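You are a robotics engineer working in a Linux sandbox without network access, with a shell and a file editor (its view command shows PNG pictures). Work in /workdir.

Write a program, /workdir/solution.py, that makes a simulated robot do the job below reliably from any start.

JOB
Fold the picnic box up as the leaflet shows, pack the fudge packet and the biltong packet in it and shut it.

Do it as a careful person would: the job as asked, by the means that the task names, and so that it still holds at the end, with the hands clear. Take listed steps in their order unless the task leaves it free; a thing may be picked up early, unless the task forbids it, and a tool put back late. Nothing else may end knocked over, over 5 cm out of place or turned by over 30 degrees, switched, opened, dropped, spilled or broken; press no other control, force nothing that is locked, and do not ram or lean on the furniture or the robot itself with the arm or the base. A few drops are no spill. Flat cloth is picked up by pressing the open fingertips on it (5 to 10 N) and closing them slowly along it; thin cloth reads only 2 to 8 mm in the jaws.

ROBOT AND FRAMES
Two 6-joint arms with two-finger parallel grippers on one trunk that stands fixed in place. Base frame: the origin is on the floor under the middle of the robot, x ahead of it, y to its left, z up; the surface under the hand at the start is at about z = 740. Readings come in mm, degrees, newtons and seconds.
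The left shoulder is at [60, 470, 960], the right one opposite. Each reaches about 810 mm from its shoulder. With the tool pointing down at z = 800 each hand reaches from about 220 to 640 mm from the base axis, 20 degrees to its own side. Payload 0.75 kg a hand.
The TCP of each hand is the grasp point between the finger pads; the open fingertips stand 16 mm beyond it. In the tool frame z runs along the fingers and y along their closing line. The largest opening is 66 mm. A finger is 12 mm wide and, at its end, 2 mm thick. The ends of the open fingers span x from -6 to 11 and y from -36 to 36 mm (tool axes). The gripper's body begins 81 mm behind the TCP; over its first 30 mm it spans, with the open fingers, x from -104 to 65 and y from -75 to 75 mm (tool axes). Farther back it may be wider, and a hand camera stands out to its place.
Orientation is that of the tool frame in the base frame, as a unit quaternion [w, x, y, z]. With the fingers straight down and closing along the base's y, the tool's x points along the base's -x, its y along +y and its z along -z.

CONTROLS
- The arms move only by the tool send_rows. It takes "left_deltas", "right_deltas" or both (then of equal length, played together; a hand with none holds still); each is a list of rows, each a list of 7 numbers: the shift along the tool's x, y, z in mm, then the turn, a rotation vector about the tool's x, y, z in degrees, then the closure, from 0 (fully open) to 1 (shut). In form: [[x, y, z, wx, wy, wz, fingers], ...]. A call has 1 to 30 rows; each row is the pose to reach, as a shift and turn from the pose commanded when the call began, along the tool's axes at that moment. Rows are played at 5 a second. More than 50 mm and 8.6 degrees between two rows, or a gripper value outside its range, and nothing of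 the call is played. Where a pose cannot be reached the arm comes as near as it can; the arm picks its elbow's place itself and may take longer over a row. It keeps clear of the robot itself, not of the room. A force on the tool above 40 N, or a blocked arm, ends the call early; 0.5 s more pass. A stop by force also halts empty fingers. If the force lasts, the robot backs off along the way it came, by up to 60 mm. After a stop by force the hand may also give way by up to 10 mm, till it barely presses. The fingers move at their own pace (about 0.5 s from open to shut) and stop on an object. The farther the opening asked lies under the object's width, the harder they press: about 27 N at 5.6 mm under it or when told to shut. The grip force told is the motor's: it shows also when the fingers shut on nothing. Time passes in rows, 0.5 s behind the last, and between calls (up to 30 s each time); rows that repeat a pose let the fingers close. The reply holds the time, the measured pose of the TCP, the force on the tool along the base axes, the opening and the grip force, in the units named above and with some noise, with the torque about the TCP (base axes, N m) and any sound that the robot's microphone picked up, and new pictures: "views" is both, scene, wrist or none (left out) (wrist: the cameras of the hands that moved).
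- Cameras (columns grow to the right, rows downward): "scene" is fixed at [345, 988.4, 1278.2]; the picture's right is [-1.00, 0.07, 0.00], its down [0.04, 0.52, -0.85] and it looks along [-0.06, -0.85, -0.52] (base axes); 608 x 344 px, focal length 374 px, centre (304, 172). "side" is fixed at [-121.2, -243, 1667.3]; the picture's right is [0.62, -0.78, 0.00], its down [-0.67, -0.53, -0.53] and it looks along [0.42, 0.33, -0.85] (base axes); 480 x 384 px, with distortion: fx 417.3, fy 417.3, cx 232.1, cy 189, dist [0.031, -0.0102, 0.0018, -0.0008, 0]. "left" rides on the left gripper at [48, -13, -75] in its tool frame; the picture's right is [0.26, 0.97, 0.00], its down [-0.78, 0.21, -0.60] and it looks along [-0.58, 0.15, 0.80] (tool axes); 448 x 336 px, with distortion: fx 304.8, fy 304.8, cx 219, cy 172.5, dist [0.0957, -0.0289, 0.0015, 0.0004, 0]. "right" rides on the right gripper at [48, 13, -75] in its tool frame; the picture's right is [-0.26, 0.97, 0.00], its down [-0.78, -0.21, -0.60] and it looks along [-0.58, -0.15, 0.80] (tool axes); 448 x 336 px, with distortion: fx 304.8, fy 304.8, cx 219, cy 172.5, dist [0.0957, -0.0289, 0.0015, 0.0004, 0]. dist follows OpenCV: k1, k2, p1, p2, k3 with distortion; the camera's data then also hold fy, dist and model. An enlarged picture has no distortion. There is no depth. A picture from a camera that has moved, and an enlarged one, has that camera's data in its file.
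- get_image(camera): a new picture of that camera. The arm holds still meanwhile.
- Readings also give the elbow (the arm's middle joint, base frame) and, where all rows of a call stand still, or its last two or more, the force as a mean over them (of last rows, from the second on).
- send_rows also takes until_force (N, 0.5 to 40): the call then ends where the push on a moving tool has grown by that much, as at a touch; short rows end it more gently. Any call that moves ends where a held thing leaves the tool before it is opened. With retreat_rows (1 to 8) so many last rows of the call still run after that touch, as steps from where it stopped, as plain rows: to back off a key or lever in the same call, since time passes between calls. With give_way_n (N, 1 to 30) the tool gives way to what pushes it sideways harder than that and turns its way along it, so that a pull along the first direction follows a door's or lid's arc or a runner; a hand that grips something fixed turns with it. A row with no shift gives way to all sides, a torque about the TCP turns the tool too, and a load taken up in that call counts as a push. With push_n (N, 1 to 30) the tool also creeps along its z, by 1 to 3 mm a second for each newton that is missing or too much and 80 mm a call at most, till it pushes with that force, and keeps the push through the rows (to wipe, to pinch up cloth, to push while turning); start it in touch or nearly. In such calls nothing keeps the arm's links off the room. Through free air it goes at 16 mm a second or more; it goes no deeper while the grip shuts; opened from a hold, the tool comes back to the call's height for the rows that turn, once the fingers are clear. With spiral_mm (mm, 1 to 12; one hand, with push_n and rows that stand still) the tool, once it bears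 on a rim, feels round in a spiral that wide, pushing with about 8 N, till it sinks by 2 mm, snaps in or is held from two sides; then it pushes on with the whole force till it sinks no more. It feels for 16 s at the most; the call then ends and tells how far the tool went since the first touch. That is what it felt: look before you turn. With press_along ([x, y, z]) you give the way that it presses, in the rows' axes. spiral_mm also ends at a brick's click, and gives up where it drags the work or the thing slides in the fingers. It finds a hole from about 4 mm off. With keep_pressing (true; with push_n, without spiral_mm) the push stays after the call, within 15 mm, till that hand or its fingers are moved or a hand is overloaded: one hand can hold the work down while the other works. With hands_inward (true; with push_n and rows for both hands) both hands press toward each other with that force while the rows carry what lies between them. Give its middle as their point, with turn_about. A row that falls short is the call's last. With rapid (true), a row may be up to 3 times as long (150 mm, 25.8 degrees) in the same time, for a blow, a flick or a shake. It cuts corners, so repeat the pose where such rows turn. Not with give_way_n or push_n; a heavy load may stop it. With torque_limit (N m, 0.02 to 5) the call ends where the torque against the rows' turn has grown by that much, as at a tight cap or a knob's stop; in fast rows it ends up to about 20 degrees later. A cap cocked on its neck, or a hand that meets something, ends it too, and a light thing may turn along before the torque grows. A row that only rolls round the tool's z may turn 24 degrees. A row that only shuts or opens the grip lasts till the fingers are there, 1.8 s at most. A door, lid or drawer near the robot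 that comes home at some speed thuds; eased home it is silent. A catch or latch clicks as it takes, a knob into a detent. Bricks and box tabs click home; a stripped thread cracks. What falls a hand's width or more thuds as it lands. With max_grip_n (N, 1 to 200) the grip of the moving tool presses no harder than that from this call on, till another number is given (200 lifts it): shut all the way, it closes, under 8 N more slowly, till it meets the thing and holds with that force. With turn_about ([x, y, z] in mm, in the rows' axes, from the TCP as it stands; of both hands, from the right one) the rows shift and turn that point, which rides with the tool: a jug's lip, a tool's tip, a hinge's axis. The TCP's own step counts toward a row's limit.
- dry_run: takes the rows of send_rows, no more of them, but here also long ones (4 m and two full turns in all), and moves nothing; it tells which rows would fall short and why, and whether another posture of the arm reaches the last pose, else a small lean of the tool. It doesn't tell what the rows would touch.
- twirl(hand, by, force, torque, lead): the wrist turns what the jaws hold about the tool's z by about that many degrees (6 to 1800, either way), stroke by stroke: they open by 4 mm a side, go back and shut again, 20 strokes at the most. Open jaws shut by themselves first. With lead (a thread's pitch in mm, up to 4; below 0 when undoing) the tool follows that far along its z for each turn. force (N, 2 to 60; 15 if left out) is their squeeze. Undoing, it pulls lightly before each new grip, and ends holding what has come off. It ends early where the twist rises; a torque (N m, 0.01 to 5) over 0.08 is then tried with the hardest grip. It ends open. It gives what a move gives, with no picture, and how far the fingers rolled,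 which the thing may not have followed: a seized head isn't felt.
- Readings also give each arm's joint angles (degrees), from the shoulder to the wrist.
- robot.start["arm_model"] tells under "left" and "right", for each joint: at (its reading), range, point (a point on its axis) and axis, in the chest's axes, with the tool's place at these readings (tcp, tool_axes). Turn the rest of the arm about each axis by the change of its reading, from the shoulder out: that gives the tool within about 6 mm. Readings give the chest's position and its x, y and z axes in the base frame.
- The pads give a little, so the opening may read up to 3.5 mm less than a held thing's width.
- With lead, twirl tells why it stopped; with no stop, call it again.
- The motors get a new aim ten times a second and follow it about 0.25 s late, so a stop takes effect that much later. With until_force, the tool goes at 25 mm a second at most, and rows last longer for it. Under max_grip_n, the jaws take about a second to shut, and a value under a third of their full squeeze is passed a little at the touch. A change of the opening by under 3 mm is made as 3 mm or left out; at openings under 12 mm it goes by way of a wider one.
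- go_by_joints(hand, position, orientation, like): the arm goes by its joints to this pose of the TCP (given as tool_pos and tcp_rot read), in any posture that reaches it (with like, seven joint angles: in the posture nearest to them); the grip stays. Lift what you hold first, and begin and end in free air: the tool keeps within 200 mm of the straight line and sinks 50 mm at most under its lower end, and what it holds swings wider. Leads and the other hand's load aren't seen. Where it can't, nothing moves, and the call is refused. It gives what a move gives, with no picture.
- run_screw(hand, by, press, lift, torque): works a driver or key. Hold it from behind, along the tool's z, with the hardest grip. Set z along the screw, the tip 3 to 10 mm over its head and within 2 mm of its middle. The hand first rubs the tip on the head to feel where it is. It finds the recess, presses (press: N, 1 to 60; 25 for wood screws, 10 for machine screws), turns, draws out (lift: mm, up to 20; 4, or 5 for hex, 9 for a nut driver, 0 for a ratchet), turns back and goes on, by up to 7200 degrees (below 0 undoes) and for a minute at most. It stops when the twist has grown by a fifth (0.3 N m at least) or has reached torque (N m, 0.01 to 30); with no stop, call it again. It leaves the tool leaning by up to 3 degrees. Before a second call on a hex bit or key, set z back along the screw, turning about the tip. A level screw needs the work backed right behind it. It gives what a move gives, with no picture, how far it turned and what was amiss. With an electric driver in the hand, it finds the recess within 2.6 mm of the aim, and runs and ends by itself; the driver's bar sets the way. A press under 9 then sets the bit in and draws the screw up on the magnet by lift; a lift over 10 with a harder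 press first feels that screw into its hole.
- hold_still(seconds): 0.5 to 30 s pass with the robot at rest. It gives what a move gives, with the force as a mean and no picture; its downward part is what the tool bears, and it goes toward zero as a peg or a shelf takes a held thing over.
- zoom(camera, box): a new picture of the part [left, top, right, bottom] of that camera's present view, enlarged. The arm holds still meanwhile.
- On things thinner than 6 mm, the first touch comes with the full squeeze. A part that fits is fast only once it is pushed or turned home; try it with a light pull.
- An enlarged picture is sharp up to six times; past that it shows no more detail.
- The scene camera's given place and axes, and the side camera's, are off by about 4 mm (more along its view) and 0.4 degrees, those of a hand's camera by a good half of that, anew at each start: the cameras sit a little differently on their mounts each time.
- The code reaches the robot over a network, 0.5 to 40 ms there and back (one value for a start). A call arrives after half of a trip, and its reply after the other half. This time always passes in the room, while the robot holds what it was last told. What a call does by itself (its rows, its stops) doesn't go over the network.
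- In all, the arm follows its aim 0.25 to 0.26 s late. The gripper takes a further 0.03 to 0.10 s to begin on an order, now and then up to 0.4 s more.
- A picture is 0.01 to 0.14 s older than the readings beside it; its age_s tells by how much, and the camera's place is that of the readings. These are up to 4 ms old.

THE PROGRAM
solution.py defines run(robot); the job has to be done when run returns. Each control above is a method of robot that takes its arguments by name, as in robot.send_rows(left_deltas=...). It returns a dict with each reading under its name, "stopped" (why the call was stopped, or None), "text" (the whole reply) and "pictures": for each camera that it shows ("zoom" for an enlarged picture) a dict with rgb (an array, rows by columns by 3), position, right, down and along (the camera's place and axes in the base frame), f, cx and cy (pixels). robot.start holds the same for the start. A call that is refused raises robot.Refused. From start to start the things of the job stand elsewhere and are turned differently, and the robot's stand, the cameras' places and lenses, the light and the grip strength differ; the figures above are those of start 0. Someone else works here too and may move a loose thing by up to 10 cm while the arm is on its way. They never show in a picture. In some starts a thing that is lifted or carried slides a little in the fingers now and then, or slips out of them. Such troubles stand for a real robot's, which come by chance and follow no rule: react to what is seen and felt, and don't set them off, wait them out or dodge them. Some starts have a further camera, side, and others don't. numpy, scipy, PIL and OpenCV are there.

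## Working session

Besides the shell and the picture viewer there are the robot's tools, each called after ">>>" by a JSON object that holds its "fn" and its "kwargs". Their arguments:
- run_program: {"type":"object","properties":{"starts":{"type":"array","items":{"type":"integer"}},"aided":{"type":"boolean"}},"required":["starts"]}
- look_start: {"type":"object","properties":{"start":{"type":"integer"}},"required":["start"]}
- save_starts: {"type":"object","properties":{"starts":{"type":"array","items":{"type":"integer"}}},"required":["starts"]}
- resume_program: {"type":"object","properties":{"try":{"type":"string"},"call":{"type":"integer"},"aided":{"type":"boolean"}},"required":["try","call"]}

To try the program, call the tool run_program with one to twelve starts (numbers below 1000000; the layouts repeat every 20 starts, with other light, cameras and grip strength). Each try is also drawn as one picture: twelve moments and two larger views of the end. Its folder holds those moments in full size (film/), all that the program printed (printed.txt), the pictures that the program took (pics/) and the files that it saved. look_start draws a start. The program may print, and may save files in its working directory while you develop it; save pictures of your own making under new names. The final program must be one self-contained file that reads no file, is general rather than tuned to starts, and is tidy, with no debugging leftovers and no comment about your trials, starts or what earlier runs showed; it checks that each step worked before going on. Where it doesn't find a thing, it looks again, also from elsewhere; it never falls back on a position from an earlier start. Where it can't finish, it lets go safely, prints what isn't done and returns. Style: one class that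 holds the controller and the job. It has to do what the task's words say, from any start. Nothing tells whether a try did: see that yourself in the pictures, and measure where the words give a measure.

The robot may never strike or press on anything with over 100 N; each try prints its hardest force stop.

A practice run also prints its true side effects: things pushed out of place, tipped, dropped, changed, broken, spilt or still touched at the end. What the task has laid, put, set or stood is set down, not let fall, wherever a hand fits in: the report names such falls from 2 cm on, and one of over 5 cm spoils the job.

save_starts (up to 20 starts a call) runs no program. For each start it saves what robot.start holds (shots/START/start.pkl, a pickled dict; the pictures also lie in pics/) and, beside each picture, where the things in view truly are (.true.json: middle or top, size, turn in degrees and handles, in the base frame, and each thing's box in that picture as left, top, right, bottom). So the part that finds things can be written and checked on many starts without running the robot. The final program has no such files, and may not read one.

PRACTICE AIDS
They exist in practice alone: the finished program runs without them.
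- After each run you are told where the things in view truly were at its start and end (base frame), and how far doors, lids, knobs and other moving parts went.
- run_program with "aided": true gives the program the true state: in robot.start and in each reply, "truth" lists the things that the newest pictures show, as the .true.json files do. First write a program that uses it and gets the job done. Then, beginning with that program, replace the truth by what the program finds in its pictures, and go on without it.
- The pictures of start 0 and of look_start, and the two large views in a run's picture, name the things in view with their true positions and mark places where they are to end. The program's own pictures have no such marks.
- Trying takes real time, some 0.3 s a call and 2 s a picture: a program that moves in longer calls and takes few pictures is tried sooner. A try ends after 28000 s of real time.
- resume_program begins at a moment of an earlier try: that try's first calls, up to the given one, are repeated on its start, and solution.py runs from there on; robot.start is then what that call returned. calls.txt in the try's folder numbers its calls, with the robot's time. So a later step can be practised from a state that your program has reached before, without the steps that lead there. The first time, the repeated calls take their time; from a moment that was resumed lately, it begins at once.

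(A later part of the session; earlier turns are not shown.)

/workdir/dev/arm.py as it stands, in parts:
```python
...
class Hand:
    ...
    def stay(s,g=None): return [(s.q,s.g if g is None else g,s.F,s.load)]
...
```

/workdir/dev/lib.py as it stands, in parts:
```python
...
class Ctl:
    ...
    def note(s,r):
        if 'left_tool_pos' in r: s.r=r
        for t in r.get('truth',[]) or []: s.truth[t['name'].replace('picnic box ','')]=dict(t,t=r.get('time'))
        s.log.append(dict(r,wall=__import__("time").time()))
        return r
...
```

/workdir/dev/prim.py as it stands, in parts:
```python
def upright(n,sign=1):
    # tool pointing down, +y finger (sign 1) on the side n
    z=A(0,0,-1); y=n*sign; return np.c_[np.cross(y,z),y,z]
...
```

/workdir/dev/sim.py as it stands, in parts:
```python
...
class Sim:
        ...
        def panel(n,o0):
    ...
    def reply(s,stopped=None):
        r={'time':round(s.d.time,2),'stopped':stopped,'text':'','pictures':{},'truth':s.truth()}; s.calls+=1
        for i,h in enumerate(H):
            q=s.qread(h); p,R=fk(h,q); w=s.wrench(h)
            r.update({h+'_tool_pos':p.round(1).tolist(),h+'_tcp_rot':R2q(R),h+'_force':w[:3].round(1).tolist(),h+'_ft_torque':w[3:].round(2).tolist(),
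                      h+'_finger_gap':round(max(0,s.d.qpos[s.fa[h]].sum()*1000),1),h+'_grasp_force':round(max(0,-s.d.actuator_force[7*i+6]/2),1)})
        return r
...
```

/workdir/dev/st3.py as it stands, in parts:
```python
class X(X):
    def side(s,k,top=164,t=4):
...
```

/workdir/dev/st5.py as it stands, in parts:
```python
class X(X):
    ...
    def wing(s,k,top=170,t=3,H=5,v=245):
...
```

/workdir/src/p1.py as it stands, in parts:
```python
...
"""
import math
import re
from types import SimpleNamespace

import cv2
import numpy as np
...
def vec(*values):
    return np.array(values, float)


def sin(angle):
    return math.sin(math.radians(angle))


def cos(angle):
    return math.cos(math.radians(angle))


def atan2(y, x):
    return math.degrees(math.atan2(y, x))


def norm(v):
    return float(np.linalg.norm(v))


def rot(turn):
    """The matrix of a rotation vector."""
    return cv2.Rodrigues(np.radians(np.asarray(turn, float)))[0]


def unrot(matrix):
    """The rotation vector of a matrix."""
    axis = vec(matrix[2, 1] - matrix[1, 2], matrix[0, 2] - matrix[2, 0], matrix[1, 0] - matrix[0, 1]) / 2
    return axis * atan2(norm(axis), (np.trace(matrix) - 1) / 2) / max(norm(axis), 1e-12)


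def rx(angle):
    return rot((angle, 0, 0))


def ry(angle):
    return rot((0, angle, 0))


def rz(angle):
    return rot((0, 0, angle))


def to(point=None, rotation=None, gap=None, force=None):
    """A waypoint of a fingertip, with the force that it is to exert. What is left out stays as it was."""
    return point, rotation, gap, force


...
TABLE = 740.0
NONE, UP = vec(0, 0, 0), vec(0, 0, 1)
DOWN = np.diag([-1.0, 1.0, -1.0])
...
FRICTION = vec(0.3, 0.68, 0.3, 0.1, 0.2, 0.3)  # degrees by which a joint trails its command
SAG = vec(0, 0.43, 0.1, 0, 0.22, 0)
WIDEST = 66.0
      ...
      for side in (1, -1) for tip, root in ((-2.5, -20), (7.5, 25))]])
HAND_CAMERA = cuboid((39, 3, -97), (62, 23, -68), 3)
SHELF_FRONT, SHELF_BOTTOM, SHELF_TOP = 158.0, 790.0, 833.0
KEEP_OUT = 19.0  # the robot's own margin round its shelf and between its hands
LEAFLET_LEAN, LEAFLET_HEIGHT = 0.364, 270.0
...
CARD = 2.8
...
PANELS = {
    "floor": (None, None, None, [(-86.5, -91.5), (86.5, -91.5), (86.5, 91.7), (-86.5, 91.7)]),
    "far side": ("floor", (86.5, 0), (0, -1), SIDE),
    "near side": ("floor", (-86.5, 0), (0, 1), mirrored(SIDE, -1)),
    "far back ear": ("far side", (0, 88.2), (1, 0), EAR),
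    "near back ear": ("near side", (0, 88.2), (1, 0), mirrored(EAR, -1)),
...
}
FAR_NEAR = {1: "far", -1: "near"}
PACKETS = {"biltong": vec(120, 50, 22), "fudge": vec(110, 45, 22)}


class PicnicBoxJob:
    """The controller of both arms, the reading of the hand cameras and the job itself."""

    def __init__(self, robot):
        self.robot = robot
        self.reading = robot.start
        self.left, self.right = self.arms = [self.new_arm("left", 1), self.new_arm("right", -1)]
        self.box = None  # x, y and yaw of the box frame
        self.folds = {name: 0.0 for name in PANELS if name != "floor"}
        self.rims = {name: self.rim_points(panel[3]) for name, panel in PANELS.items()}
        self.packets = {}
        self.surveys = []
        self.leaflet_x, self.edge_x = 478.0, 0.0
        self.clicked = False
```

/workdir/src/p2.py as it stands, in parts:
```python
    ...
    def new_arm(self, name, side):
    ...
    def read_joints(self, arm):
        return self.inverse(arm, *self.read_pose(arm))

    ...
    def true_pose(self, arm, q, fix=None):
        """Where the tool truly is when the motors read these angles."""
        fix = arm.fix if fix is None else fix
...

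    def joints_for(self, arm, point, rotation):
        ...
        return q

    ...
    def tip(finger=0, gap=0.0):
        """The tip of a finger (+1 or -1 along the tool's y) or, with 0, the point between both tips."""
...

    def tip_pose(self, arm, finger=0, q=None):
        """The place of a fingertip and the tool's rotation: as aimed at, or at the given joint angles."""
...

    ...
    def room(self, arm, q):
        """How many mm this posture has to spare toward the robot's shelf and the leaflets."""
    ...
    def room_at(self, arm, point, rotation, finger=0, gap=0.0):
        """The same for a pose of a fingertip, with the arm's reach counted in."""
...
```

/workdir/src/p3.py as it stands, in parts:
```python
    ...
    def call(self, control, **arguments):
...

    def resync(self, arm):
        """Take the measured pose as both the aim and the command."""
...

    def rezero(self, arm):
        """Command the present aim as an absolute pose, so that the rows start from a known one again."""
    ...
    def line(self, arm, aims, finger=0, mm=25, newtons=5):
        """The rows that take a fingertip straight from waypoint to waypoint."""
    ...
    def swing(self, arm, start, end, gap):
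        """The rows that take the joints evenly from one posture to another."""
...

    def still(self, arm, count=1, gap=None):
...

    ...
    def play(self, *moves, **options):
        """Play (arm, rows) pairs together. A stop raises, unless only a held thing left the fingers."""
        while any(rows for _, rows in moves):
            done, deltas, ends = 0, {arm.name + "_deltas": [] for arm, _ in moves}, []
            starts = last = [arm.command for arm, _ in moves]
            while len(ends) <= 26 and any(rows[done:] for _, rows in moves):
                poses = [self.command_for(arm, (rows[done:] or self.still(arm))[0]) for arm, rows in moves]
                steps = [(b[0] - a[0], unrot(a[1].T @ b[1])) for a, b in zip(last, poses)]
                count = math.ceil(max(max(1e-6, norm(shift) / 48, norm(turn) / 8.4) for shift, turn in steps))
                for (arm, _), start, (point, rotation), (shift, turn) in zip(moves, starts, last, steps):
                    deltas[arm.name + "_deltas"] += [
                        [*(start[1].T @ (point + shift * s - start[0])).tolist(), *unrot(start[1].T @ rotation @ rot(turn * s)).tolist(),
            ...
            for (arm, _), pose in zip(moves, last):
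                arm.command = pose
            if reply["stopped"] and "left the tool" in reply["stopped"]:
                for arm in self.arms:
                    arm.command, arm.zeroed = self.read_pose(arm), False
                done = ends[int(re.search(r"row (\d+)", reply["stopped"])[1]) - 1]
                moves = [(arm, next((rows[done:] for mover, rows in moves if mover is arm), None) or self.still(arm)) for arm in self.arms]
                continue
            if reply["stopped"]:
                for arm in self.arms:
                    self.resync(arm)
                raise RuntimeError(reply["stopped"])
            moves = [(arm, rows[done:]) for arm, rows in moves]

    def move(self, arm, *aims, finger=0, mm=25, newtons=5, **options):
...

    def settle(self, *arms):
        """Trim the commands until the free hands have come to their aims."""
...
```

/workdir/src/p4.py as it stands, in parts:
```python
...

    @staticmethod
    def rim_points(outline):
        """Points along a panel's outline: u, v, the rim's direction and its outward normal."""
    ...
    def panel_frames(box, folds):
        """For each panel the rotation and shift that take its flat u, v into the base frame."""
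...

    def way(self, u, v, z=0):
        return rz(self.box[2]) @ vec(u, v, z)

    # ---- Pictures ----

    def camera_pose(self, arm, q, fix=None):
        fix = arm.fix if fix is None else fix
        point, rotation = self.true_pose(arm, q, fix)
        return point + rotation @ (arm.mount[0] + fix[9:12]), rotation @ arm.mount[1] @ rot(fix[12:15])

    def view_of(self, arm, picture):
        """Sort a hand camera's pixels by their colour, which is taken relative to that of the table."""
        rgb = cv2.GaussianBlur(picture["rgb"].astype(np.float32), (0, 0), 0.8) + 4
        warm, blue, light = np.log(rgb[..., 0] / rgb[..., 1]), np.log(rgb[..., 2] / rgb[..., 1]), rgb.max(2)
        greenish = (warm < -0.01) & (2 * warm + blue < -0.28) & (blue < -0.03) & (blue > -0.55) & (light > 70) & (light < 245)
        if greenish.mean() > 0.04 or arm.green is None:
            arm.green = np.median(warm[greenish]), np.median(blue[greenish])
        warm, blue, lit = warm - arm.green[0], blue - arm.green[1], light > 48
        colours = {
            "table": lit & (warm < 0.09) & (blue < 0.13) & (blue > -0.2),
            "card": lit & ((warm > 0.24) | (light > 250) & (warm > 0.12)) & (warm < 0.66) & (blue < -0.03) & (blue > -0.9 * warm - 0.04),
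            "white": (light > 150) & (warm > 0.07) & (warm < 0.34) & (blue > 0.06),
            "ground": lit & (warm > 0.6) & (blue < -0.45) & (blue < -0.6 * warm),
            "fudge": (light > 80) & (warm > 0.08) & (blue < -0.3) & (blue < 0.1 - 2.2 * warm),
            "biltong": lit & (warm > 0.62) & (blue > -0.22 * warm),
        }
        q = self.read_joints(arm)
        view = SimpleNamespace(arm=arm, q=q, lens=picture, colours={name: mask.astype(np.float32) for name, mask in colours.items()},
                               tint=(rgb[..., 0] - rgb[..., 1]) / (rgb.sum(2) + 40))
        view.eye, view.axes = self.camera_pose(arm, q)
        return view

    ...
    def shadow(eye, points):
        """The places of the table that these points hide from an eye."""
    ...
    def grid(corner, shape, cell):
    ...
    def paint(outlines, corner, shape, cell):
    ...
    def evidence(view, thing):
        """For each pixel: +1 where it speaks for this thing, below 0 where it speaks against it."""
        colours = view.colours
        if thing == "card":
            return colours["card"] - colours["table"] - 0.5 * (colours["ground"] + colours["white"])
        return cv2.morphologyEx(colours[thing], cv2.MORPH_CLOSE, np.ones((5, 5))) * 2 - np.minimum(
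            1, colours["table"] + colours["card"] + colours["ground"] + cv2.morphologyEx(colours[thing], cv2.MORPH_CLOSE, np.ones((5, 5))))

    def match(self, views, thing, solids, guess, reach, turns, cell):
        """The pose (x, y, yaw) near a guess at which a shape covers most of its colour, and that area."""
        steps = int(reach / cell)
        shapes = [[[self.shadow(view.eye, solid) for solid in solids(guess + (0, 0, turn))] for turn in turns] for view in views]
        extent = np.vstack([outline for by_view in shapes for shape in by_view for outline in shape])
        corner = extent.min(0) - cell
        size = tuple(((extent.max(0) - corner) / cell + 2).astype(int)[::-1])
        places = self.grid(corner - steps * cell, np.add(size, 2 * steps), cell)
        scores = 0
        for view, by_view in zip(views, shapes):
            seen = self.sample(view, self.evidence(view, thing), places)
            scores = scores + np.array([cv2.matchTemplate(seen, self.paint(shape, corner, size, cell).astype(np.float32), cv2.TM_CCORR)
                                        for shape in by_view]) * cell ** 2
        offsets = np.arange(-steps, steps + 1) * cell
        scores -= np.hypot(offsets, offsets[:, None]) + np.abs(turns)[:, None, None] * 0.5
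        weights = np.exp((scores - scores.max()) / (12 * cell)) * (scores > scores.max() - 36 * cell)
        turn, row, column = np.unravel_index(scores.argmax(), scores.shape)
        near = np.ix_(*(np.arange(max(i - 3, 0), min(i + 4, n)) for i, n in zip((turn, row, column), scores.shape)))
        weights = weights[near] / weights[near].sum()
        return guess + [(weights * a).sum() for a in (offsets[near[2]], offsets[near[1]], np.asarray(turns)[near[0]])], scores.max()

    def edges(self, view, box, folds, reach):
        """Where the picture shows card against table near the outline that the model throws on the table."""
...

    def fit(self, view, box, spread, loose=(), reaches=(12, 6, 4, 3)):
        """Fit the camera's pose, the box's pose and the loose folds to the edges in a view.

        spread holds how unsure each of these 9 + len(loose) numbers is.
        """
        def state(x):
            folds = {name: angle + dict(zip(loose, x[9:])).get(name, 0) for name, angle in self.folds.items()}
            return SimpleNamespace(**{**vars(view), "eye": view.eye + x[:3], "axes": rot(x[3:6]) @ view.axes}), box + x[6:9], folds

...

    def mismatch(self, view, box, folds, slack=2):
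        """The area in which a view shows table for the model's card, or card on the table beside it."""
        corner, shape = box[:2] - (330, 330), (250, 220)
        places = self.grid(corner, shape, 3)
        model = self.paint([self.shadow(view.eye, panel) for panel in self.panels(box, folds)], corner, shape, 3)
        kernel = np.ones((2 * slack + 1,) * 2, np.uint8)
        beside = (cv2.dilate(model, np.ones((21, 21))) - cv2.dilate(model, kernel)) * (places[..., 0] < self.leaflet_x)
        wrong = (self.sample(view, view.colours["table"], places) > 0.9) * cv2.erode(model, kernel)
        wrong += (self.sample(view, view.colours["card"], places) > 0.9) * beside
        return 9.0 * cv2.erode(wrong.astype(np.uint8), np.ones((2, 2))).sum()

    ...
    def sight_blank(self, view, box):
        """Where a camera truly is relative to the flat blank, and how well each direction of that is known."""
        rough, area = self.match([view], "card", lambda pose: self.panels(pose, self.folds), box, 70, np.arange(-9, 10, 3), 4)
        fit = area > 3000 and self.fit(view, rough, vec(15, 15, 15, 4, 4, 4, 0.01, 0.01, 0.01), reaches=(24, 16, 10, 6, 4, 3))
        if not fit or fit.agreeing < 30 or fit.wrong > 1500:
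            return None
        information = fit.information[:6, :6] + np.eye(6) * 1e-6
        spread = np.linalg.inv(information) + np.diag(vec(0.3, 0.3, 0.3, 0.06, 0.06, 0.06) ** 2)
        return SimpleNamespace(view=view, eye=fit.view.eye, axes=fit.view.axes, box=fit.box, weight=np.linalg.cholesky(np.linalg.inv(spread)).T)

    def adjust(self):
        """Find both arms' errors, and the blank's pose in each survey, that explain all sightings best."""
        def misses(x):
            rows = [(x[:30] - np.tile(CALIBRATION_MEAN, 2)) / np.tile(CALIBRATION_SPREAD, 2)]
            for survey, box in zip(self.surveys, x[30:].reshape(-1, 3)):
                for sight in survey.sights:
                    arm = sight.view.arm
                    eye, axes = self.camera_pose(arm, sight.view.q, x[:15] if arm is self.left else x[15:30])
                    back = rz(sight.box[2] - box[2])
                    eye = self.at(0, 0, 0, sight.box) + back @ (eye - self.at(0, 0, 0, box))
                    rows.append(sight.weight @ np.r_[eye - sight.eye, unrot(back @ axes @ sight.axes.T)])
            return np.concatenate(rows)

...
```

```bash
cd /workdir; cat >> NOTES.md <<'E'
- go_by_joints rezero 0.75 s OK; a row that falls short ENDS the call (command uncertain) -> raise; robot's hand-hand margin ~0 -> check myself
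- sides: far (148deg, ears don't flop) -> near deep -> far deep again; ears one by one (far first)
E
python3 - <<'E'
s=open('src/p1.py').read()
s=s.replace("SAG = vec(0, 0.43, 0.1, 0, 0.22, 0)","SAG = vec(0, 0.8, 0.5, 0, -0.15, 0)")
s=s.replace("import math\nimport re\n","import math\nimport re\nfrom functools import partial\nfrom itertools import product\n")
s=s.replace("KEEP_OUT = 19.0  # the robot's own margin round its shelf and between its hands","KEEP_OUT = 19.0  # the robot's own margin round its shelf")
s=s.replace("HAND_CAMERA =","FINGER = vec(*[(x, y, z) for z, xs, ys in ((17, (-4, 9), (32, 37)), (-40, (-20, 25), (32, 55))) for x in xs for y in ys])\nHAND_CAMERA =")
s=s[:s.index('FAR_NEAR')]+'''FAR_NEAR = {1: "far", -1: "near"}
PACKETS = {"biltong": vec(120, 50, 22), "fudge": vec(110, 45, 22)}
PACKET_PLACES = {"biltong": 32, "fudge": -34}  # u of each packet in the box
PACKET_GRIP = 5.5

# The box's y while the tray is folded, while the wings are, and while it is packed and shut.
# The packets wait beyond PARKING_Y.
TRAY_Y, WING_Y, PACKING_Y, PARKING_Y = 75.0, -82.0, -45.0, -190.0
# The v of the left and of the right hand while they look at a part of the box.
WATCH_TRAY, WATCH_FRONT, WATCH_LID = (170, -170), (170, -260), (400, 0)


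class PicnicBoxJob:
    """The controller of both arms, the reading of the hand cameras and the job itself."""

    def __init__(self, robot):
        self.robot = robot
        self.reading = robot.start
        self.left, self.right = self.arms = [self.new_arm("left", 1), self.new_arm("right", -1)]
        self.rims = {name: self.rim_points(panel[3]) for name, panel in PANELS.items()}
        self.surveys = []
        self.leaflet_x, self.edge_x, self.end_y = math.inf, -math.inf, -math.inf  # the free part of the table
        self.box = None  # x, y and yaw of the box frame
        self.folds = {name: 0.0 for name in PANELS if name != "floor"}
        self.expected = {}  # the folds that were worked on since the last look
        self.views, self.watched = [], None
        self.packets = {}  # x, y and yaw of each
        self.creased, self.clicked = set(), False

'''
open('src/p1.py','w').write(s)
s=open('src/p3.py').read()
s=s.replace('''            if reply["stopped"]:
                for arm in self.arms:
                    self.resync(arm)
                raise RuntimeError(reply["stopped"])
''','''            trouble = reply["stopped"] or next((f"{key}: {value}" for key, value in reply.items() if "out of reach" in key), None)
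            if trouble:
                for arm in self.arms:
                    self.resync(arm)
                raise RuntimeError(trouble)
''')
s=s.replace('''        while any(rows for _, rows in moves):
''','''        self.watched = None
        while any(rows for _, rows in moves):
''')
s+='''    def free_height(self):
        """A height for the fingertips that clears the box."""
        top = TABLE if self.box is None else np.vstack(self.panels(self.box, self.folds))[:, 2].max()
        return max(top + 35, TABLE + 90)

    def rise(self, *arms):
        """Take the load off these hands and lift them straight up until they are clear."""
        moves, height = [], self.free_height()
        for arm in arms:
            point = min((self.tip_pose(arm, finger)[0] for finger in (1, -1)), key=lambda tip: tip[2])
            aims = [to(force=NONE)] * bool(arm.force.any())
            aims += [to(self.tip_pose(arm)[0] + UP * (height - point[2]))] * bool(point[2] < height - 8)
            moves.append((arm, self.line(arm, aims, newtons=10)))
        self.play(*moves)
        for arm in arms:
            if not arm.zeroed:
                self.rezero(arm)

    def fly(self, *goals, **options):
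        """Bring free hands, each given with a fingertip's pose, an opening and that finger, above the box to there."""
        self.rise(*[goal[0] for goal in goals])
        moves, height = [], self.free_height()
        for arm, point, rotation, gap, finger in goals:
            end = self.row(arm, vec(*point[:2], max(point[2], height)), rotation, gap, NONE, finger)[0]
            routes = [self.swing(arm, arm.q, end, gap)]
            for lift in (50, 100):
                middle, turned = self.true_pose(arm, (arm.q + end) / 2)
                if min(self.room(arm, row[0]) for row in routes[-1]) < 0:
                    via = self.joints_for(arm, middle + UP * lift, turned)
                    routes.append(self.swing(arm, arm.q, via, gap) + self.swing(arm, via, end, gap))
            moves.append((arm, routes[-1] + routes[-1][-1:]))
        self.play(*moves, **options)

    def hop(self, *goals):
        """The same, and then straight down to the pose."""
        self.fly(*goals)
        self.play(*[(arm, self.line(arm, [to(point)], finger, 20)) for arm, point, _, _, finger in goals])
        self.settle(*[goal[0] for goal in goals])

'''
open('src/p3.py','w').write(s)

s=open('src/p4.py').read()
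s=s.replace('''    def way(self, u, v, z=0):
        return rz(self.box[2]) @ vec(u, v, z)
''','''    def way(self, u, v, z=0):
        return rz(self.box[2]) @ vec(u, v, z)

    def tool(self, lean=0, roll=0, turn=0, box=None):
        """Fingers down and closing along v; then turned about z, rolled toward +u and leant toward -v."""
        return rz((self.box if box is None else box)[2]) @ rx(lean) @ ry(roll) @ rz(turn) @ DOWN

    def arc(self, u, v, outward):
        """The function that gives a point of a panel's outer face from the panel's angle and the distance from its crease."""
        crease = self.at(u, v, CARD / 2)
        return lambda angle, radius: (crease + outward * (radius * cos(angle) + CARD / 2 * sin(angle))
                                      + UP * (radius * sin(angle) - CARD / 2 * cos(angle)))

    def on_lid(self, wall, lid, along, out=0):
        """A point of the lid for these folds: along from its crease and out from its middle plane."""
        slope = wall + lid
        return self.at(0, 91.7 + 53 * cos(wall) + along * cos(slope) + out * sin(slope),
                       CARD / 2 + 53 * sin(wall) + along * sin(slope) - out * cos(slope))
''')
a=s.index("        q = self.read_joints(arm)\n        view = SimpleNamespace"); b=s.index("    @staticmethod\n    def shadow")
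s=s[:a]+'''        free = np.ones(light.shape, np.uint8)
        for finger in (1, -1):
            pixels = self.project(picture, (FINGER * (1, finger, 1) - arm.mount[0]) @ arm.mount[1])
            cv2.fillConvexPoly(free, cv2.convexHull(np.stack(pixels, 1).astype(np.int32)), 0)
        colours = {name: cv2.morphologyEx(mask * free, cv2.MORPH_OPEN, np.ones((3, 3))).astype(np.float32) for name, mask in colours.items()}
        q = self.read_joints(arm)
        view = SimpleNamespace(arm=arm, q=q, lens=picture, colours=colours, tint=(rgb[..., 0] - rgb[..., 1]) / (rgb.sum(2) + 40))
        view.eye, view.axes = self.camera_pose(arm, q)
        return view

    @staticmethod
    def project(lens, rays):
        """The columns and rows of directions given in a camera's axes."""
        x, y = (rays[..., i] / np.maximum(rays[..., 2], 1e-3) for i in (0, 1))
        k1, k2, p1, p2, k3 = lens.get("dist", (0, 0, 0, 0, 0))
        r2 = np.minimum(x * x + y * y, 1.5)
        scale = 1 + r2 * (k1 + r2 * (k2 + r2 * k3))
        column = lens["cx"] - 0.5 + lens["f"] * (x * scale + 2 * p1 * x * y + p2 * (r2 + 2 * x * x))
        row = lens["cy"] - 0.5 + lens.get("fy", lens["f"]) * (y * scale + p1 * (r2 + 2 * y * y) + 2 * p2 * x * y)
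        return [np.clip(a, -9999, 9999).astype(np.float32) for a in (column, row)]

    def sample(self, view, image, places):
        """What an image of this view shows at places (x, y) of the table; 0 outside the picture."""
        rays = (np.concatenate([places, np.full_like(places[..., :1], TABLE)], -1) - view.eye) @ view.axes
        return cv2.remap(image, *self.project(view.lens, rays), cv2.INTER_LINEAR)

'''+s[b:]
a=s.index('        return cv2.morphologyEx(colours[thing]'); b=s.index('    def match(')
s=s[:a]+'''        own = cv2.morphologyEx(colours[thing], cv2.MORPH_CLOSE, np.ones((9, 9)))
        return own - (1 - own) * (colours["table"] + colours["ground"] + 0.5 * colours["card"])

'''+s[b:]
a=s.index('    def fit('); b=s.index('    def mismatch(')
s=s[:a]+'''    def fit(self, views, box, folds, spread, reaches):
        """Fit the cameras' pose, the box's pose and the folds to the edges in these views.

        spread holds how unsure the first of these 6 + 3 + 14 numbers are; the others stay.
        """
        def state(x):
            moved = [SimpleNamespace(**{**vars(view), "eye": view.eye + x[:3], "axes": rot(x[3:6]) @ view.axes}) for view in views]
            x = np.r_[x, np.zeros(9 + len(folds) - len(x))]
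            return moved, box + x[6:9], {name: angle + change for (name, angle), change in zip(folds.items(), x[9:])}

        def misses(x):
            moved, pose, angles = state(x)
            rotations, shifts = (np.array(a) for a in zip(*self.panel_frames(pose, angles).values()))
            return np.concatenate([
                ((self.shadow(view.eye, np.einsum("nij,nj->ni", rotations[edge.panel], edge.local) + shifts[edge.panel])
                  - self.shadow(view.eye, view.eye + edge.rays @ view.axes.T)) * edge.normals).sum(1) / edge.pixel
                for view, edge in zip(moved, seen)])

        x, prior = np.zeros(len(spread)), np.diag(1 / np.square(spread))
        for reach in reaches:
            moved, pose, angles = state(x)
            seen = [self.edges(view, pose, angles, reach) for view in moved]
            miss = misses(x)
            if len(miss) < 15:
                return None
            slopes = np.stack([(misses(x + step) - miss) / 0.01 for step in np.eye(len(x)) * 0.01], 1)
            change = np.zeros(len(x))
            for width in np.maximum(0.7, reach / vec(3, 4, 6, 8, 10, 12)):
                left = miss + slopes @ change
                weights = 0.3 / width ** 2 / (1 + (left / width / 2) ** 2) ** 2
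                information = slopes.T @ (slopes * weights[:, None])
                change -= np.linalg.solve(information + prior, slopes.T @ (weights * left) + prior @ (x + change))
            x += change
        moved, pose, angles = state(x)
        return SimpleNamespace(views=moved, box=pose, folds=angles, information=information, agreeing=int((np.abs(left) < 1.5).sum()),
                               unsure=np.sqrt(np.diag(np.linalg.inv(information + prior))),
                               wrong=np.mean([self.mismatch(view, pose, angles) for view in moved]))

'''+s[b:]
s=s.replace('fit = area > 3000 and self.fit(view, rough, vec(15, 15, 15, 4, 4, 4, 0.01, 0.01, 0.01), reaches=(24, 16, 10, 6, 4, 3))',
            'fit = area > 3000 and self.fit([view], rough, self.folds, vec(15, 15, 15, 4, 4, 4), (24, 16, 10, 6, 4, 3))')
s=s.replace('''        information = fit.information[:6, :6] + np.eye(6) * 1e-6
        spread = np.linalg.inv(information) +''','''        spread = np.linalg.inv(fit.information + np.eye(6) * 1e-6) +''')
s=s.replace("eye=fit.view.eye, axes=fit.view.axes, box=fit.box, weight=","eye=fit.views[0].eye, axes=fit.views[0].axes, box=fit.box,\n                               weight=")
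s=s.replace('''        for survey, box in zip(self.surveys, x[30:].reshape(-1, 3)):
            survey.box = self.box = box
            for view in survey.views:
                view.eye, view.axes = self.camera_pose(view.arm, view.q)
        return np.linalg.norm(misses(x)[30:].reshape(-1, 6), axis=1)
''','''        errors = iter(np.linalg.norm(misses(x)[30:].reshape(-1, 6), axis=1))
        for survey, box in zip(self.surveys, x[30:].reshape(-1, 3)):
            survey.box = box
            for sight in survey.sights:
                sight.error = next(errors)
''')
open('src/p4.py','w').write(s)
E
cat > src/p5.py <<'E'
    def snap(self, *poses):
        """Take a picture with each of these hands, given with its fingertips' pose."""
        self.fly(*[(arm, point, rotation, WIDEST, 0) for arm, point, rotation in poses], views="wrist")
        return [self.view_of(arm, self.reading["pictures"][arm.name]) for arm, _, _ in poses]

    def overview(self, shift=0):
        """Six views of the table from high up."""
        views = []
        for poses in ((((320, 330, 1075), ry(28)), ((320, -230, 1075), ry(28))),
                      (((360, 170, 1055), rx(-30) @ rz(90)), ((360, -200, 1055), rx(30) @ rz(-90))),
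                      (((360, 430, 1035), rx(-5) @ rz(-90)), ((330, -70, 1035), ry(20) @ rx(15)))):
            views += self.snap(*[(arm, vec(*point) + (0, shift, 0), turn @ DOWN) for arm, (point, turn) in zip(self.arms, poses)])
        return views

    def close_ups(self):
        """Six views of the flat blank, each with the hand turned in another way."""
        views = []
        for pair in (((0, 130, rx(-5) @ rz(-90)), (0, -50, rx(10) @ rz(90))),
                     ((20, 250, rx(-30) @ ry(15)), (20, -110, rx(35) @ ry(15))),
                     ((0, 280, rx(-10) @ rz(90)), (0, -190, rx(35) @ rz(-90)))):
            poses = []
            for arm, (u, v, turn) in zip(self.arms, pair):
                x, y, z = self.at(u, v, 0) - turn @ DOWN @ (arm.mount[0] + 290 * arm.mount[1][:, 2] - self.tip())
                while y > 0 and self.room_at(arm, vec(np.clip(x, 290, 380), y, z), turn @ DOWN) < 0:
                    y -= 20
                poses.append((arm, vec(np.clip(x, 290, 380), y, z), turn @ DOWN))
            views += self.snap(*poses)
        return views

    def calibrate(self, views):
        """Add these views of the flat blank to the calibration. Tells whether they agree well enough for that."""
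        sights = [sight for sight in (self.sight_blank(view, self.box) for view in views) if sight]
        survey, fixes = SimpleNamespace(box=self.box, sights=sights), [arm.fix for arm in self.arms]
        self.surveys.append(survey)
        while all(sum(sight.view.arm is arm for sight in sights) >= 2 for arm in self.arms) and len(sights) >= 0.55 * len(views):
            self.adjust()
            worst = int(np.argmax([sight.error for sight in sights]))
            self.note("calibrate", np.array([sight.error for sight in sights]), survey.box)  # dbg
            if sights[worst].error < 3.5:
                self.box = survey.box
                for view in views:
                    view.eye, view.axes = self.camera_pose(view.arm, view.q)
                return True
            del sights[worst]
        self.surveys.pop()
        self.left.fix, self.right.fix = fixes
        return False

    # ---- Finding things ----

    def find_blank(self, views):
        self.box, area = self.match(views, "card", lambda pose: self.panels(pose, self.folds), vec(340, 140, 0), 240, np.arange(-60, 61, 4), 6)
        return area > 60000

    def measure_table(self, views):
        """Find the table's near edge, its right end and the foot of the leaflets."""
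        places = self.grid(vec(100, -700), (600, 350), 2)
        table, white, ground = (sum(self.sample(view, view.colours[name], places) for view in views) for name in ("table", "white", "ground"))

        def border(profile):
            total = np.cumsum(profile)
            return 2 * np.flatnonzero(total >= total.max() - 0.2 * np.abs(profile).max())[[0, -1]].mean() + 1

        self.leaflet_x = 100 + border((table - white)[250:].sum(0))
        self.edge_x = 100 + border((ground + 0.02 - table)[250:400].sum(0))
        self.end_y = -700 + border((ground + 0.02 - table)[:, 90:190].sum(1))

    def find_packet(self, name, views, reach=400):
        """Find a packet within reach of where it was last seen. Tells whether it is there."""
        solid = partial(self.packet_corners, name)
        pose, area = self.match(views, name, solid, self.packets.get(name, vec(360, -100, 0)), reach, np.arange(-90, 90, 10), 4)
        if area < 2500:
            return False
        self.packets[name] = self.match(views, name, solid, pose, 8, np.arange(-8, 8.1, 2), 1)[0]
        self.note("packet", name, self.packets[name], area)  # dbg
        return True

    def survey(self):
        """Find the blank, the packets and the free part of the table, and calibrate the arms on the blank."""
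        for shift in (0, 60, -60, 0):
            views = self.overview(shift)
            if self.find_blank(views):
                views += self.close_ups()
                if self.calibrate(views) and all(self.find_packet(name, views) for name in PACKETS):
                    return self.measure_table(views)
        raise RuntimeError("the blank or a packet cannot be seen")

    def scan_folds(self, views, box):
        """The angles of the folds that were worked on at which the box's outline best fits these views."""
        corner, shape = box[:2] - 450, (330, 300)
        seen = [self.sample(view, self.evidence(view, "card"), self.grid(corner, shape, 3)) for view in views]

        def score(folds):
            panels = self.panels(box, folds)
            area = sum(9 * (image * self.paint([self.shadow(view.eye, panel) for panel in panels], corner, shape, 3)).sum()
                       for view, image in zip(views, seen))
            return area - 1.5 * sum(abs(folds[name] - angle) for name, angle in self.expected.items())

        results = []
        for folds in ({**self.folds, **self.expected}, self.folds):
            for name in list(self.expected) * 2:
                angles = [folds[name], *range(-60 if "ear" in name else 0, 130, 5)]
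                folds = max(({**folds, name: angle} for angle in angles), key=score)
            results.append(folds)
        return max(results, key=score)

    def read_box(self, views):
        """Bring the box's pose and folds up to date from these views. Tells whether they show it well enough."""
        box, fits = self.box, []
        for reach in (0, 24, 180):
            if reach:
                folds = fits[-1].folds if fits else {**self.folds, **self.expected}
                box = self.match(views, "card", lambda pose: self.panels(pose, folds), self.box, reach, np.arange(-8, 9) * (1 + reach / 90), 4)[0]
            folds = self.scan_folds(views, box)
            spread = [0.01] * 6 + [6, 6, 2] + [5 if name in self.expected else 2 if abs(angle) > 2 else 0.5 for name, angle in folds.items()]
            fit = self.fit(views, box, folds, spread, (14, 8, 5, 3))
            fits += [fit] if fit else []
            self.note("fit", reach, fit and (fit.box, fit.agreeing, fit.wrong, fit.unsure[6:9]))  # dbg
            if fit and fit.wrong < 400 and fit.agreeing > 40 and (fit.unsure[6:9] < (1.5, 1.5, 0.7)).all():
                self.box, self.folds, self.expected = fit.box, fit.folds, {}
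                return True
        return False

    def look(self, watch):
        """Look at the box with both hands; where it is not seen well, also from other places."""
        if self.watched == watch:
            return
        self.views = []
        for u, v, z, lean in ((0, 0, 200, 50), (-50, 40, 260, 42), (40, -40, 290, 35)):
            x = np.clip(self.box[0] + u, 280, 420)
            self.views += self.snap(*[(arm, vec(x, self.box[1] + place + v * arm.side, TABLE + z), rx(-arm.side * lean) @ rz(90 * arm.side) @ DOWN)
                                      for arm, place in zip(self.arms, watch)])
            if self.read_box(self.views):
                self.watched = watch
                return
            self.expected = {name: self.expected.get(name, angle) for name, angle in self.folds.items() if name in self.expected or abs(angle) > 2}
        raise RuntimeError("the box cannot be made out")

    def seek_packet(self, name):
        """Look for a packet from above, first where it was and then all over the table."""
        y = min(self.packets[name][1] - 130, 0)
        if not self.find_packet(name, self.snap((self.right, vec(np.clip(self.packets[name][0], 290, 420), y, 980), rx(45) @ rz(-90) @ DOWN)), 160):
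            if not any(self.find_packet(name, self.overview(shift), 500) for shift in (0, -100)):
                raise RuntimeError(f"the {name} packet cannot be seen")

E
cat > src/p6.py <<'E'
    # ---- Moving the box ----

    def clearance(self, box, poses):
        """How many mm these hand poses, and the box itself, have to spare with the box at this place.

        A pose is an arm, a fingertip's place in the box frame, the tool's lean, roll and turn, the opening and the finger.
        """
        corners = np.vstack(self.panels(box, self.folds))
        spare = [(self.leaflet_x + LEAFLET_LEAN * (corners[:, 2] - TABLE) - corners[:, 0]).min() - 3]
        for arm, place, angles, gap, finger in poses:
            point = self.at(*place, box)
            spare += [self.room_at(arm, point, self.tool(*angles, box), finger, gap)] + [point[0] - self.edge_x - 8] * (place[2] < 4)
        return min(spare)

    def station(self, y, poses, watch):
        """See that the box lies at about this y, and so that the hands have room for these poses."""
        for _ in range(4):
            spare = self.clearance(self.box, poses)
            placed = abs(self.box[1] - y) < 8 and abs(self.box[2]) < 9
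            if placed and spare >= 4:
                return
            places = [vec(x, y, yaw) for x in range(270, 460, 4) for yaw in range(-6, 9, 2)]
            goal = max(places, key=lambda box: min(self.clearance(box, poses), 14) - 0.2 * abs(box[2]) - 0.01 * abs(box[0] - 390))
            self.note("station", self.box, spare, goal, self.clearance(goal, poses))  # dbg
            if placed and spare >= min(self.clearance(goal, poses) - 2, 0):
                return
            self.slide(goal) if self.locked() else self.drag(goal)
            self.look(watch)
        if abs(self.box[1] - y) > 25 or self.clearance(self.box, poses) < -4:
            raise RuntimeError("the box is not where the hands have room")

    def drag(self, goal):
        """Press two fingertips on the blank and draw it over the table."""
        grips, down = [], -12 * UP
        for arm, places in zip(self.arms, ((125, 200), (-125, -175) if self.folds["front wall"] < 3 else (-50,))):
            options = [(arm, (u, v, CARD), (-arm.side * lean, 0, 0), 0, 0) for u in (0, 40, -40) for v in places for lean in (20, 32, 44)]
            grips.append(max(options, key=lambda grip: min(6, *(self.room_at(arm, self.at(*grip[1], box), self.tool(*grip[2], (0, 0, 0)))
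                                                                for box in (self.box, goal)))))
        self.hop(*[(arm, self.at(*place) + 11 * UP, self.tool(*angles, (0, 0, 0)), 0, 0) for arm, place, angles, _, _ in grips])
        self.play(*[(arm, self.line(arm, [to(self.at(*place)), to(force=down)], mm=5)) for arm, place, *_ in grips])
        tips = lambda: np.array([(*self.tip_pose(arm, 0, self.read_joints(arm))[0][:2], TABLE + CARD) for arm in self.arms])
        ends = (tips() - self.at(0, 0, 0)) @ rz(goal[2] - self.box[2]).T + self.at(0, 0, 0, goal)
        for pull in (3.6, 4.6, 5.6, 6.6, 7.6):
            now = tips()
            error = np.linalg.norm(ends - now, axis=1).max()
            if error < 2.2:
                break
            (x0, y0, _), (x1, y1, _) = now[0] - now[1], ends[0] - ends[1]
            turn, count = atan2(x0 * y1 - y0 * x1, x0 * x1 + y0 * y1), math.ceil(error / 12) + 1
            way = np.array([now.mean(0) + (ends - now).mean(0) * s + (now - now.mean(0)) @ rz(turn * s).T for s in np.linspace(0, 1, count + 1)])
            pulls = np.diff(way, axis=0) * count / error * 1.5
            pulls *= pull / np.maximum(1, np.linalg.norm(pulls, axis=2, keepdims=True))
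            self.play(*[(arm, self.line(arm, [to(point, force=down + force) for point, force in zip(way[1:, i], pulls[:, i])], newtons=20))
                        for i, arm in enumerate(self.arms)])
        self.play(*[(arm, self.line(arm, [to(tip, force=down), to(force=NONE), to(tip + 12 * UP)], newtons=6)) for arm, tip in zip(self.arms, tips())])
        self.box = goal

    def slide(self, goal):
        """Take the finished tray by its front wall and slide it over the table."""
        arm = self.right
        self.hop((arm, self.at(0, -88, 26), self.tool(8), 36, 0))
        self.play((arm, self.still(arm, 6, 0)), max_grip_n=14)
        self.check_grip(arm, 6, 14, "the front wall")
        self.move(arm, to(self.at(0, -88, 26, goal), self.tool(8, box=goal)), mm=12)
        self.settle(arm)
        self.box = goal
        self.play((arm, self.still(arm, 2, 33)))
        self.play((arm, self.still(arm)), max_grip_n=200)

    def check_grip(self, arm, low, high, thing):
        if not low < self.reading[arm.name + "_finger_gap"] < high:
            raise RuntimeError(f"{thing} is not between the fingers")

    def hold(self, arm, place, angles, force):
        """Press the box on the table with shut fingers."""
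        self.hop((arm, self.at(*place) + 11 * UP, self.tool(*angles), 0, 0))
        self.move(arm, to(self.at(*place)), to(force=force), mm=5)

    # ---- Folding ----

    def stroke(self, arm, finger, arc, outward, length, rest, top, push):
        """Push a fingertip against a panel's edge and carry the edge up to an angle. Tells whether it kept it."""
        edge = arc(rest, length)
        under = min(edge[2] - TABLE, 9)
        height = edge[2] - TABLE - under
        start, on_table = arc(0, length + 8) + height * UP, UP * (height < 0.5)
        self.move(arm, to(start + 3 * UP), to(start, force=-3 * on_table), finger=finger, mm=5)
        self.move(arm, to(edge - under * UP, force=-push / 2 * outward - 2 * on_table), to(force=-push * outward - 2 * on_table),
                  to(force=-push * outward), finger=finger, mm=3, newtons=3)
        self.note("engaged", arm, finger)  # dbg
        self.move(arm, *[to(arc(angle, length) - under * UP, force=-np.interp(angle, (22, 40), (push, min(push, 5))) * outward)
                         for angle in np.linspace(rest + 3, top, int((top - rest) / 6) + 1)], finger=finger)
        self.note("stroke", arm, finger, rest, top, push)  # dbg
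        return self.reading[arm.name + "_grasp_force"] > 0.7

    def prise(self, arm, finger, arc, outward, length, rest, pushes):
        """Bend a flat panel up so that its edge stays off the table. Tells whether that was felt to work."""
        for push in pushes:
            kept = self.stroke(arm, finger, arc, outward, length, rest, 40, push)
            self.move(arm, to(arc(24, length), force=-2 * outward), to(arc(12, length + 4), force=NONE), to(arc(0, length + 10) + 10 * UP),
                      finger=finger, mm=8, newtons=3)
            self.note("released")  # dbg
            if kept:
                return True
        return False

    def fold_over(self, name, arm, k, crease, length, gap, top):
        """Raise a side or a wing, k toward u, and bend it over to an angle from which it springs back upright."""
        outward, finger, rest = self.way(k, 0), -k * arm.side, self.folds[name]
        arc, rotation = self.arc(*crease, outward), self.tool(0, 4 * k if k > 0 else -2.5, 90 * arm.side)
        pressing = lambda angle: UP * -abs(cos(angle)) - outward * sin(angle)
        if rest > 50:
            self.hop((arm, arc(rest - 20, length - 10) + 4 * outward, rotation, 42, finger))
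        else:
            self.hop((arm, arc(0, length + 8) + 9 * UP, rotation, gap, finger))
            if rest < 8 and not self.prise(arm, finger, arc, outward, length, 0, (9, 9, 11, 7)):
                raise RuntimeError(f"the {name} slips off the finger")
            self.stroke(arm, finger, arc, outward, length, rest if rest >= 8 else 12, 60, 5)
        aims = [to(arc(angle, length - 10), gap=opening, force=-4 * outward) for angle, opening in ((72, 50), (85, 42), (100, 34), (112, 26))
                if angle > rest - 15]
        forces = (4.5, 5, 6, 8, 11, 14, 16) if "side" in name else (3.5, 4, 4.5, 5, 5.5, 6, 7)
        aims += [to(arc(angle, length - 10), gap=18, force=force * pressing(angle))
                 for angle, force in zip((122, 133, 139, 145, 150, 155, 160), forces) if angle <= top]
        self.move(arm, *aims, finger=finger)
        force = norm(arm.force)
        for _ in range(4):
            high = self.tip_pose(arm, finger, self.read_joints(arm))[0][2] - arc(top, length - 10)[2]
            self.note("high", high, force)  # dbg
            if high < 2:
                break
            force += 3 if "side" in name else 1.5
            self.move(arm, to(arc(top, length - 10), force=force * pressing(top)), finger=finger)
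        self.call("hold_still", seconds=4)
        self.note("over", arm, finger)  # dbg
        self.move(arm, *[to(arc(angle, length - 10), gap=opening, force=force * pressing(angle))
                         for angle, opening, force in ((145, 20, 5), (135, 22, 3), (120, 26, 1), (105, 34, 0), (92, 42, 0), (80, 44, 0))], finger=finger)
        self.move(arm, to(self.at(crease[0] - 3.5 * k, crease[1], 46)), to(self.at(crease[0] - 6.5 * k, crease[1], 85)), finger=-finger, mm=9) if False else None
        return -6 < high < 5

    def side_poses(self, k):
        worker, holder = self.arms[::k]
        v = 50 * worker.side
        return [(holder, (-25 * k, v / 10, CARD), (37 * k, 0, 90 * holder.side), 0, 0),
                (worker, (147.7 * k, v, 0), (0, 4 if k > 0 else -2.5, 90 * worker.side), 58 if k > 0 else 66, -1)
                if self.folds[f"{FAR_NEAR[k]} side"] <= 50 else (worker, (110 * k, v, 38), (0, 4 if k > 0 else -2.5, 90 * worker.side), 42, -1)]

    def fold_side(self, k, top):
        name, poses = f"{FAR_NEAR[k]} side", self.side_poses(k)
        self.station(TRAY_Y, poses, WATCH_TRAY)
        (holder, place, angles, _, _), (worker, (_, v, _), _, gap, _) = poses
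        self.expected = {name: 91 if top > 155 else 84, **{f"{FAR_NEAR[k]} {end} ear": -40 if top > 155 else -8 for end in ("front", "back")}}
        self.hold(holder, place, angles, self.way(4 * k, 0, -20))
        if self.fold_over(name, worker, k, (86.5 * k, v), 53.2, gap, top) and top > 155:
            self.creased.add(name)
        self.rise(worker)

    def fold_ear(self, k, end):
        """Sweep an ear inward with one finger, bend it on with the other and pinch it flat against its side."""
        name = f"{FAR_NEAR[k]} {'back' if end > 0 else 'front'} ear"
        worker, holder = self.arms[::end]
        lean, outer = -end * (32 if (k, end) == (1, -1) else 20), -k * end
        u = np.clip(99 - 32 * math.tan(math.radians(min(self.folds[name], 0))), 112, 132)
        held, first = (holder, (0, -20 * end, CARD), (32 * end, 0, 0), 0, 0), (lean, 5 if k > 0 else -1, 90 * end)
        self.station(TRAY_Y, [held, (worker, (u * k, 120 * end, 15), first, 60, outer), (worker, (85 * k, 54 * end, 24), (lean, 0, 90 * end), 0, 0)],
                     WATCH_TRAY)
        self.expected = {name: 98, f"{FAR_NEAR[k]} side": 91}
        self.hold(*held[:3], -18 * UP)
        at = lambda u, v, z: self.at(u * k, v * end, z)
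        self.hop((worker, at(u, 120, 62), self.tool(*first), 60, outer))
        self.move(worker, to(at(u, 120, 15)), finger=outer, mm=12)
        rows = self.line(worker, [to(at(106, 123, 15), gap=45), to(at(88, 126, 15)), to(at(75, 122, 15)), to(at(64, 113, 16)),
                                  to(at(57, 100, 18), self.tool(lean, 0, 90 * end)), to(at(55, 84, 22)), *[to(gap=gap) for gap in (34, 23, 13, 13)]], outer, 9)
        self.play((worker, rows))
        self.move(worker, *[to(at(u, v, 24), gap=gap) for u, v, gap in (
            (45, 92, 13), (48, 100, 13), (50, 104, 26), (51, 105, 40), (52, 105, 54), (52, 105, 66), (52, 103, 66), (51, 97, 66),
            (49, 88, 66), (48, 78, 66), (48, 66, 66), (50, 54, 66))], finger=-outer)
        self.move(worker, *[to(at(85, 54, 24), gap=gap) for gap in (53, 40, 26, 13, 0, 0, 0, 0, 0)])
        pinched = 5 < self.reading[worker.name + "_finger_gap"] < 14
        self.note("pinched", worker, 0)  # dbg
        self.move(worker, *[to(at(88, 54, z), gap=gap) for gap, z in ((14, 24), (22, 24), (30, 28), (38, 34), (44, 44), (44, 58), (44, 74), (44, 90))],
                  finger=outer)
        if pinched:
            self.creased.add(name)

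    def fold_front(self):
        """Take the front wall one step further: off the table, up, or over the ears until its tabs click."""
        arm, outward = self.right, self.way(0, -1)
        held = (self.left, (0, 40, CARD), (-35, 0, 0), 0, 0)
        if self.folds["front wall"] < 20:
            self.station(TRAY_Y, [held, (arm, (0, -211, 0), (15, 0, 0), 50, -1), (arm, (0, -92, 15), (-12, 0, 0), 30, -1)], WATCH_FRONT)
        outward = self.way(0, -1)
        arc, wall = self.arc(0, -91.5, outward), self.folds["front wall"]
        rest = wall + (self.folds["wall top"] + self.folds["inner wall"]) / 2
        self.hold(*held[:3], self.way(0, -3 * (wall < 20), -18))
        if wall < 20 and rest < 3:
            self.expected = {"front wall": 5}
            self.hop((arm, arc(0, 119) + 9 * UP, self.tool(15), 50, -1))
            self.prise(arm, -1, arc, outward, 111, 0, (7, 9))
        elif wall < 20:
            self.expected = {"front wall": 30, "wall top": 2, "inner wall": 1}
            under = 111 - 0.5 * (arc(rest, 111)[2] - TABLE - 3)
            self.hop((arm, arc(0, 121) + 9 * UP, self.tool(28), 50, -1))
            self.move(arm, to(arc(0, 121) + 3 * UP), to(arc(0, under) + 2 * UP, force=-2.5 * outward), finger=-1, mm=6)
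            self.move(arm, *[to(arc(angle, radius), self.tool(lean), force=-2 * outward) for angle, radius, lean in (
                (8, under - 4, 30), (18, under - 8, 35), (30, 92, 40), (45, 88, 45), (60, 86, 45), (72, 86, 45))], finger=-1, mm=14)
            self.note("scooped", arm, -1)  # dbg
            self.move(arm, to(arc(50, 95), force=NONE), to(arc(30, 110)), to(arc(20, 142)), finger=-1, mm=20)
        else:
            self.expected = {"front wall": 90, "wall top": 82, "inner wall": 98}
            self.roll_front(arc, outward, wall)

    def roll_front(self, arc, outward, wall):
        """One finger keeps the front wall upright while the other bends its top over and the inner wall down."""
        arm, inside = self.right, lambda v, z: self.at(0, v - 91.5, z + CARD / 2)
        under = lambda angle: arc(angle, 111) - (outward * cos(59) + UP * sin(59)) * 28 if angle < 59 else arc(angle, 83 + (angle - 59) * 0.3)
        if self.folds["wall top"] + self.folds["inner wall"] < 30:
            self.hop((arm, arc(0, 142) + UP * (under(wall)[2] - TABLE), self.tool(45), 0, 1))
            self.move(arm, to(under(wall) + 10 * outward), to(under(wall), force=-2 * outward), finger=1, mm=10)
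            self.move(arm, *[to(under(angle), gap=np.clip((angle - 45) * 1.4, 0, 50)) for angle in np.linspace(wall + 5, 88, 9)], finger=1)
            first = 0
        else:
            self.hop((arm, arc(wall - 25, 40) + 40 * outward, self.tool(45), WIDEST, -1))
            self.move(arm, to(arc(wall - 10, 40), force=-2 * outward), to(inside(-11, 42)), finger=-1, mm=8)
            first = 4
        self.note("up", arm, 1)  # dbg
        spans = ((-32, 58, 3, 93, 3, 0), (-26, 56, 10, 93, 4, 1), (-20, 52, 18, 90, 3, 1), (-14, 47, 26, 85, 2, 1), (-11, 42, 33, 79, 1, 1),
                 (-9, 36, 39, 71, 1, 2), (-7, 30, 43, 62, 1, 2), (-6, 25, 45, 54, 1, 3), (-5, 21, 45, 46, 1, 4), (-4, 18, 43, 37, 1, 4),
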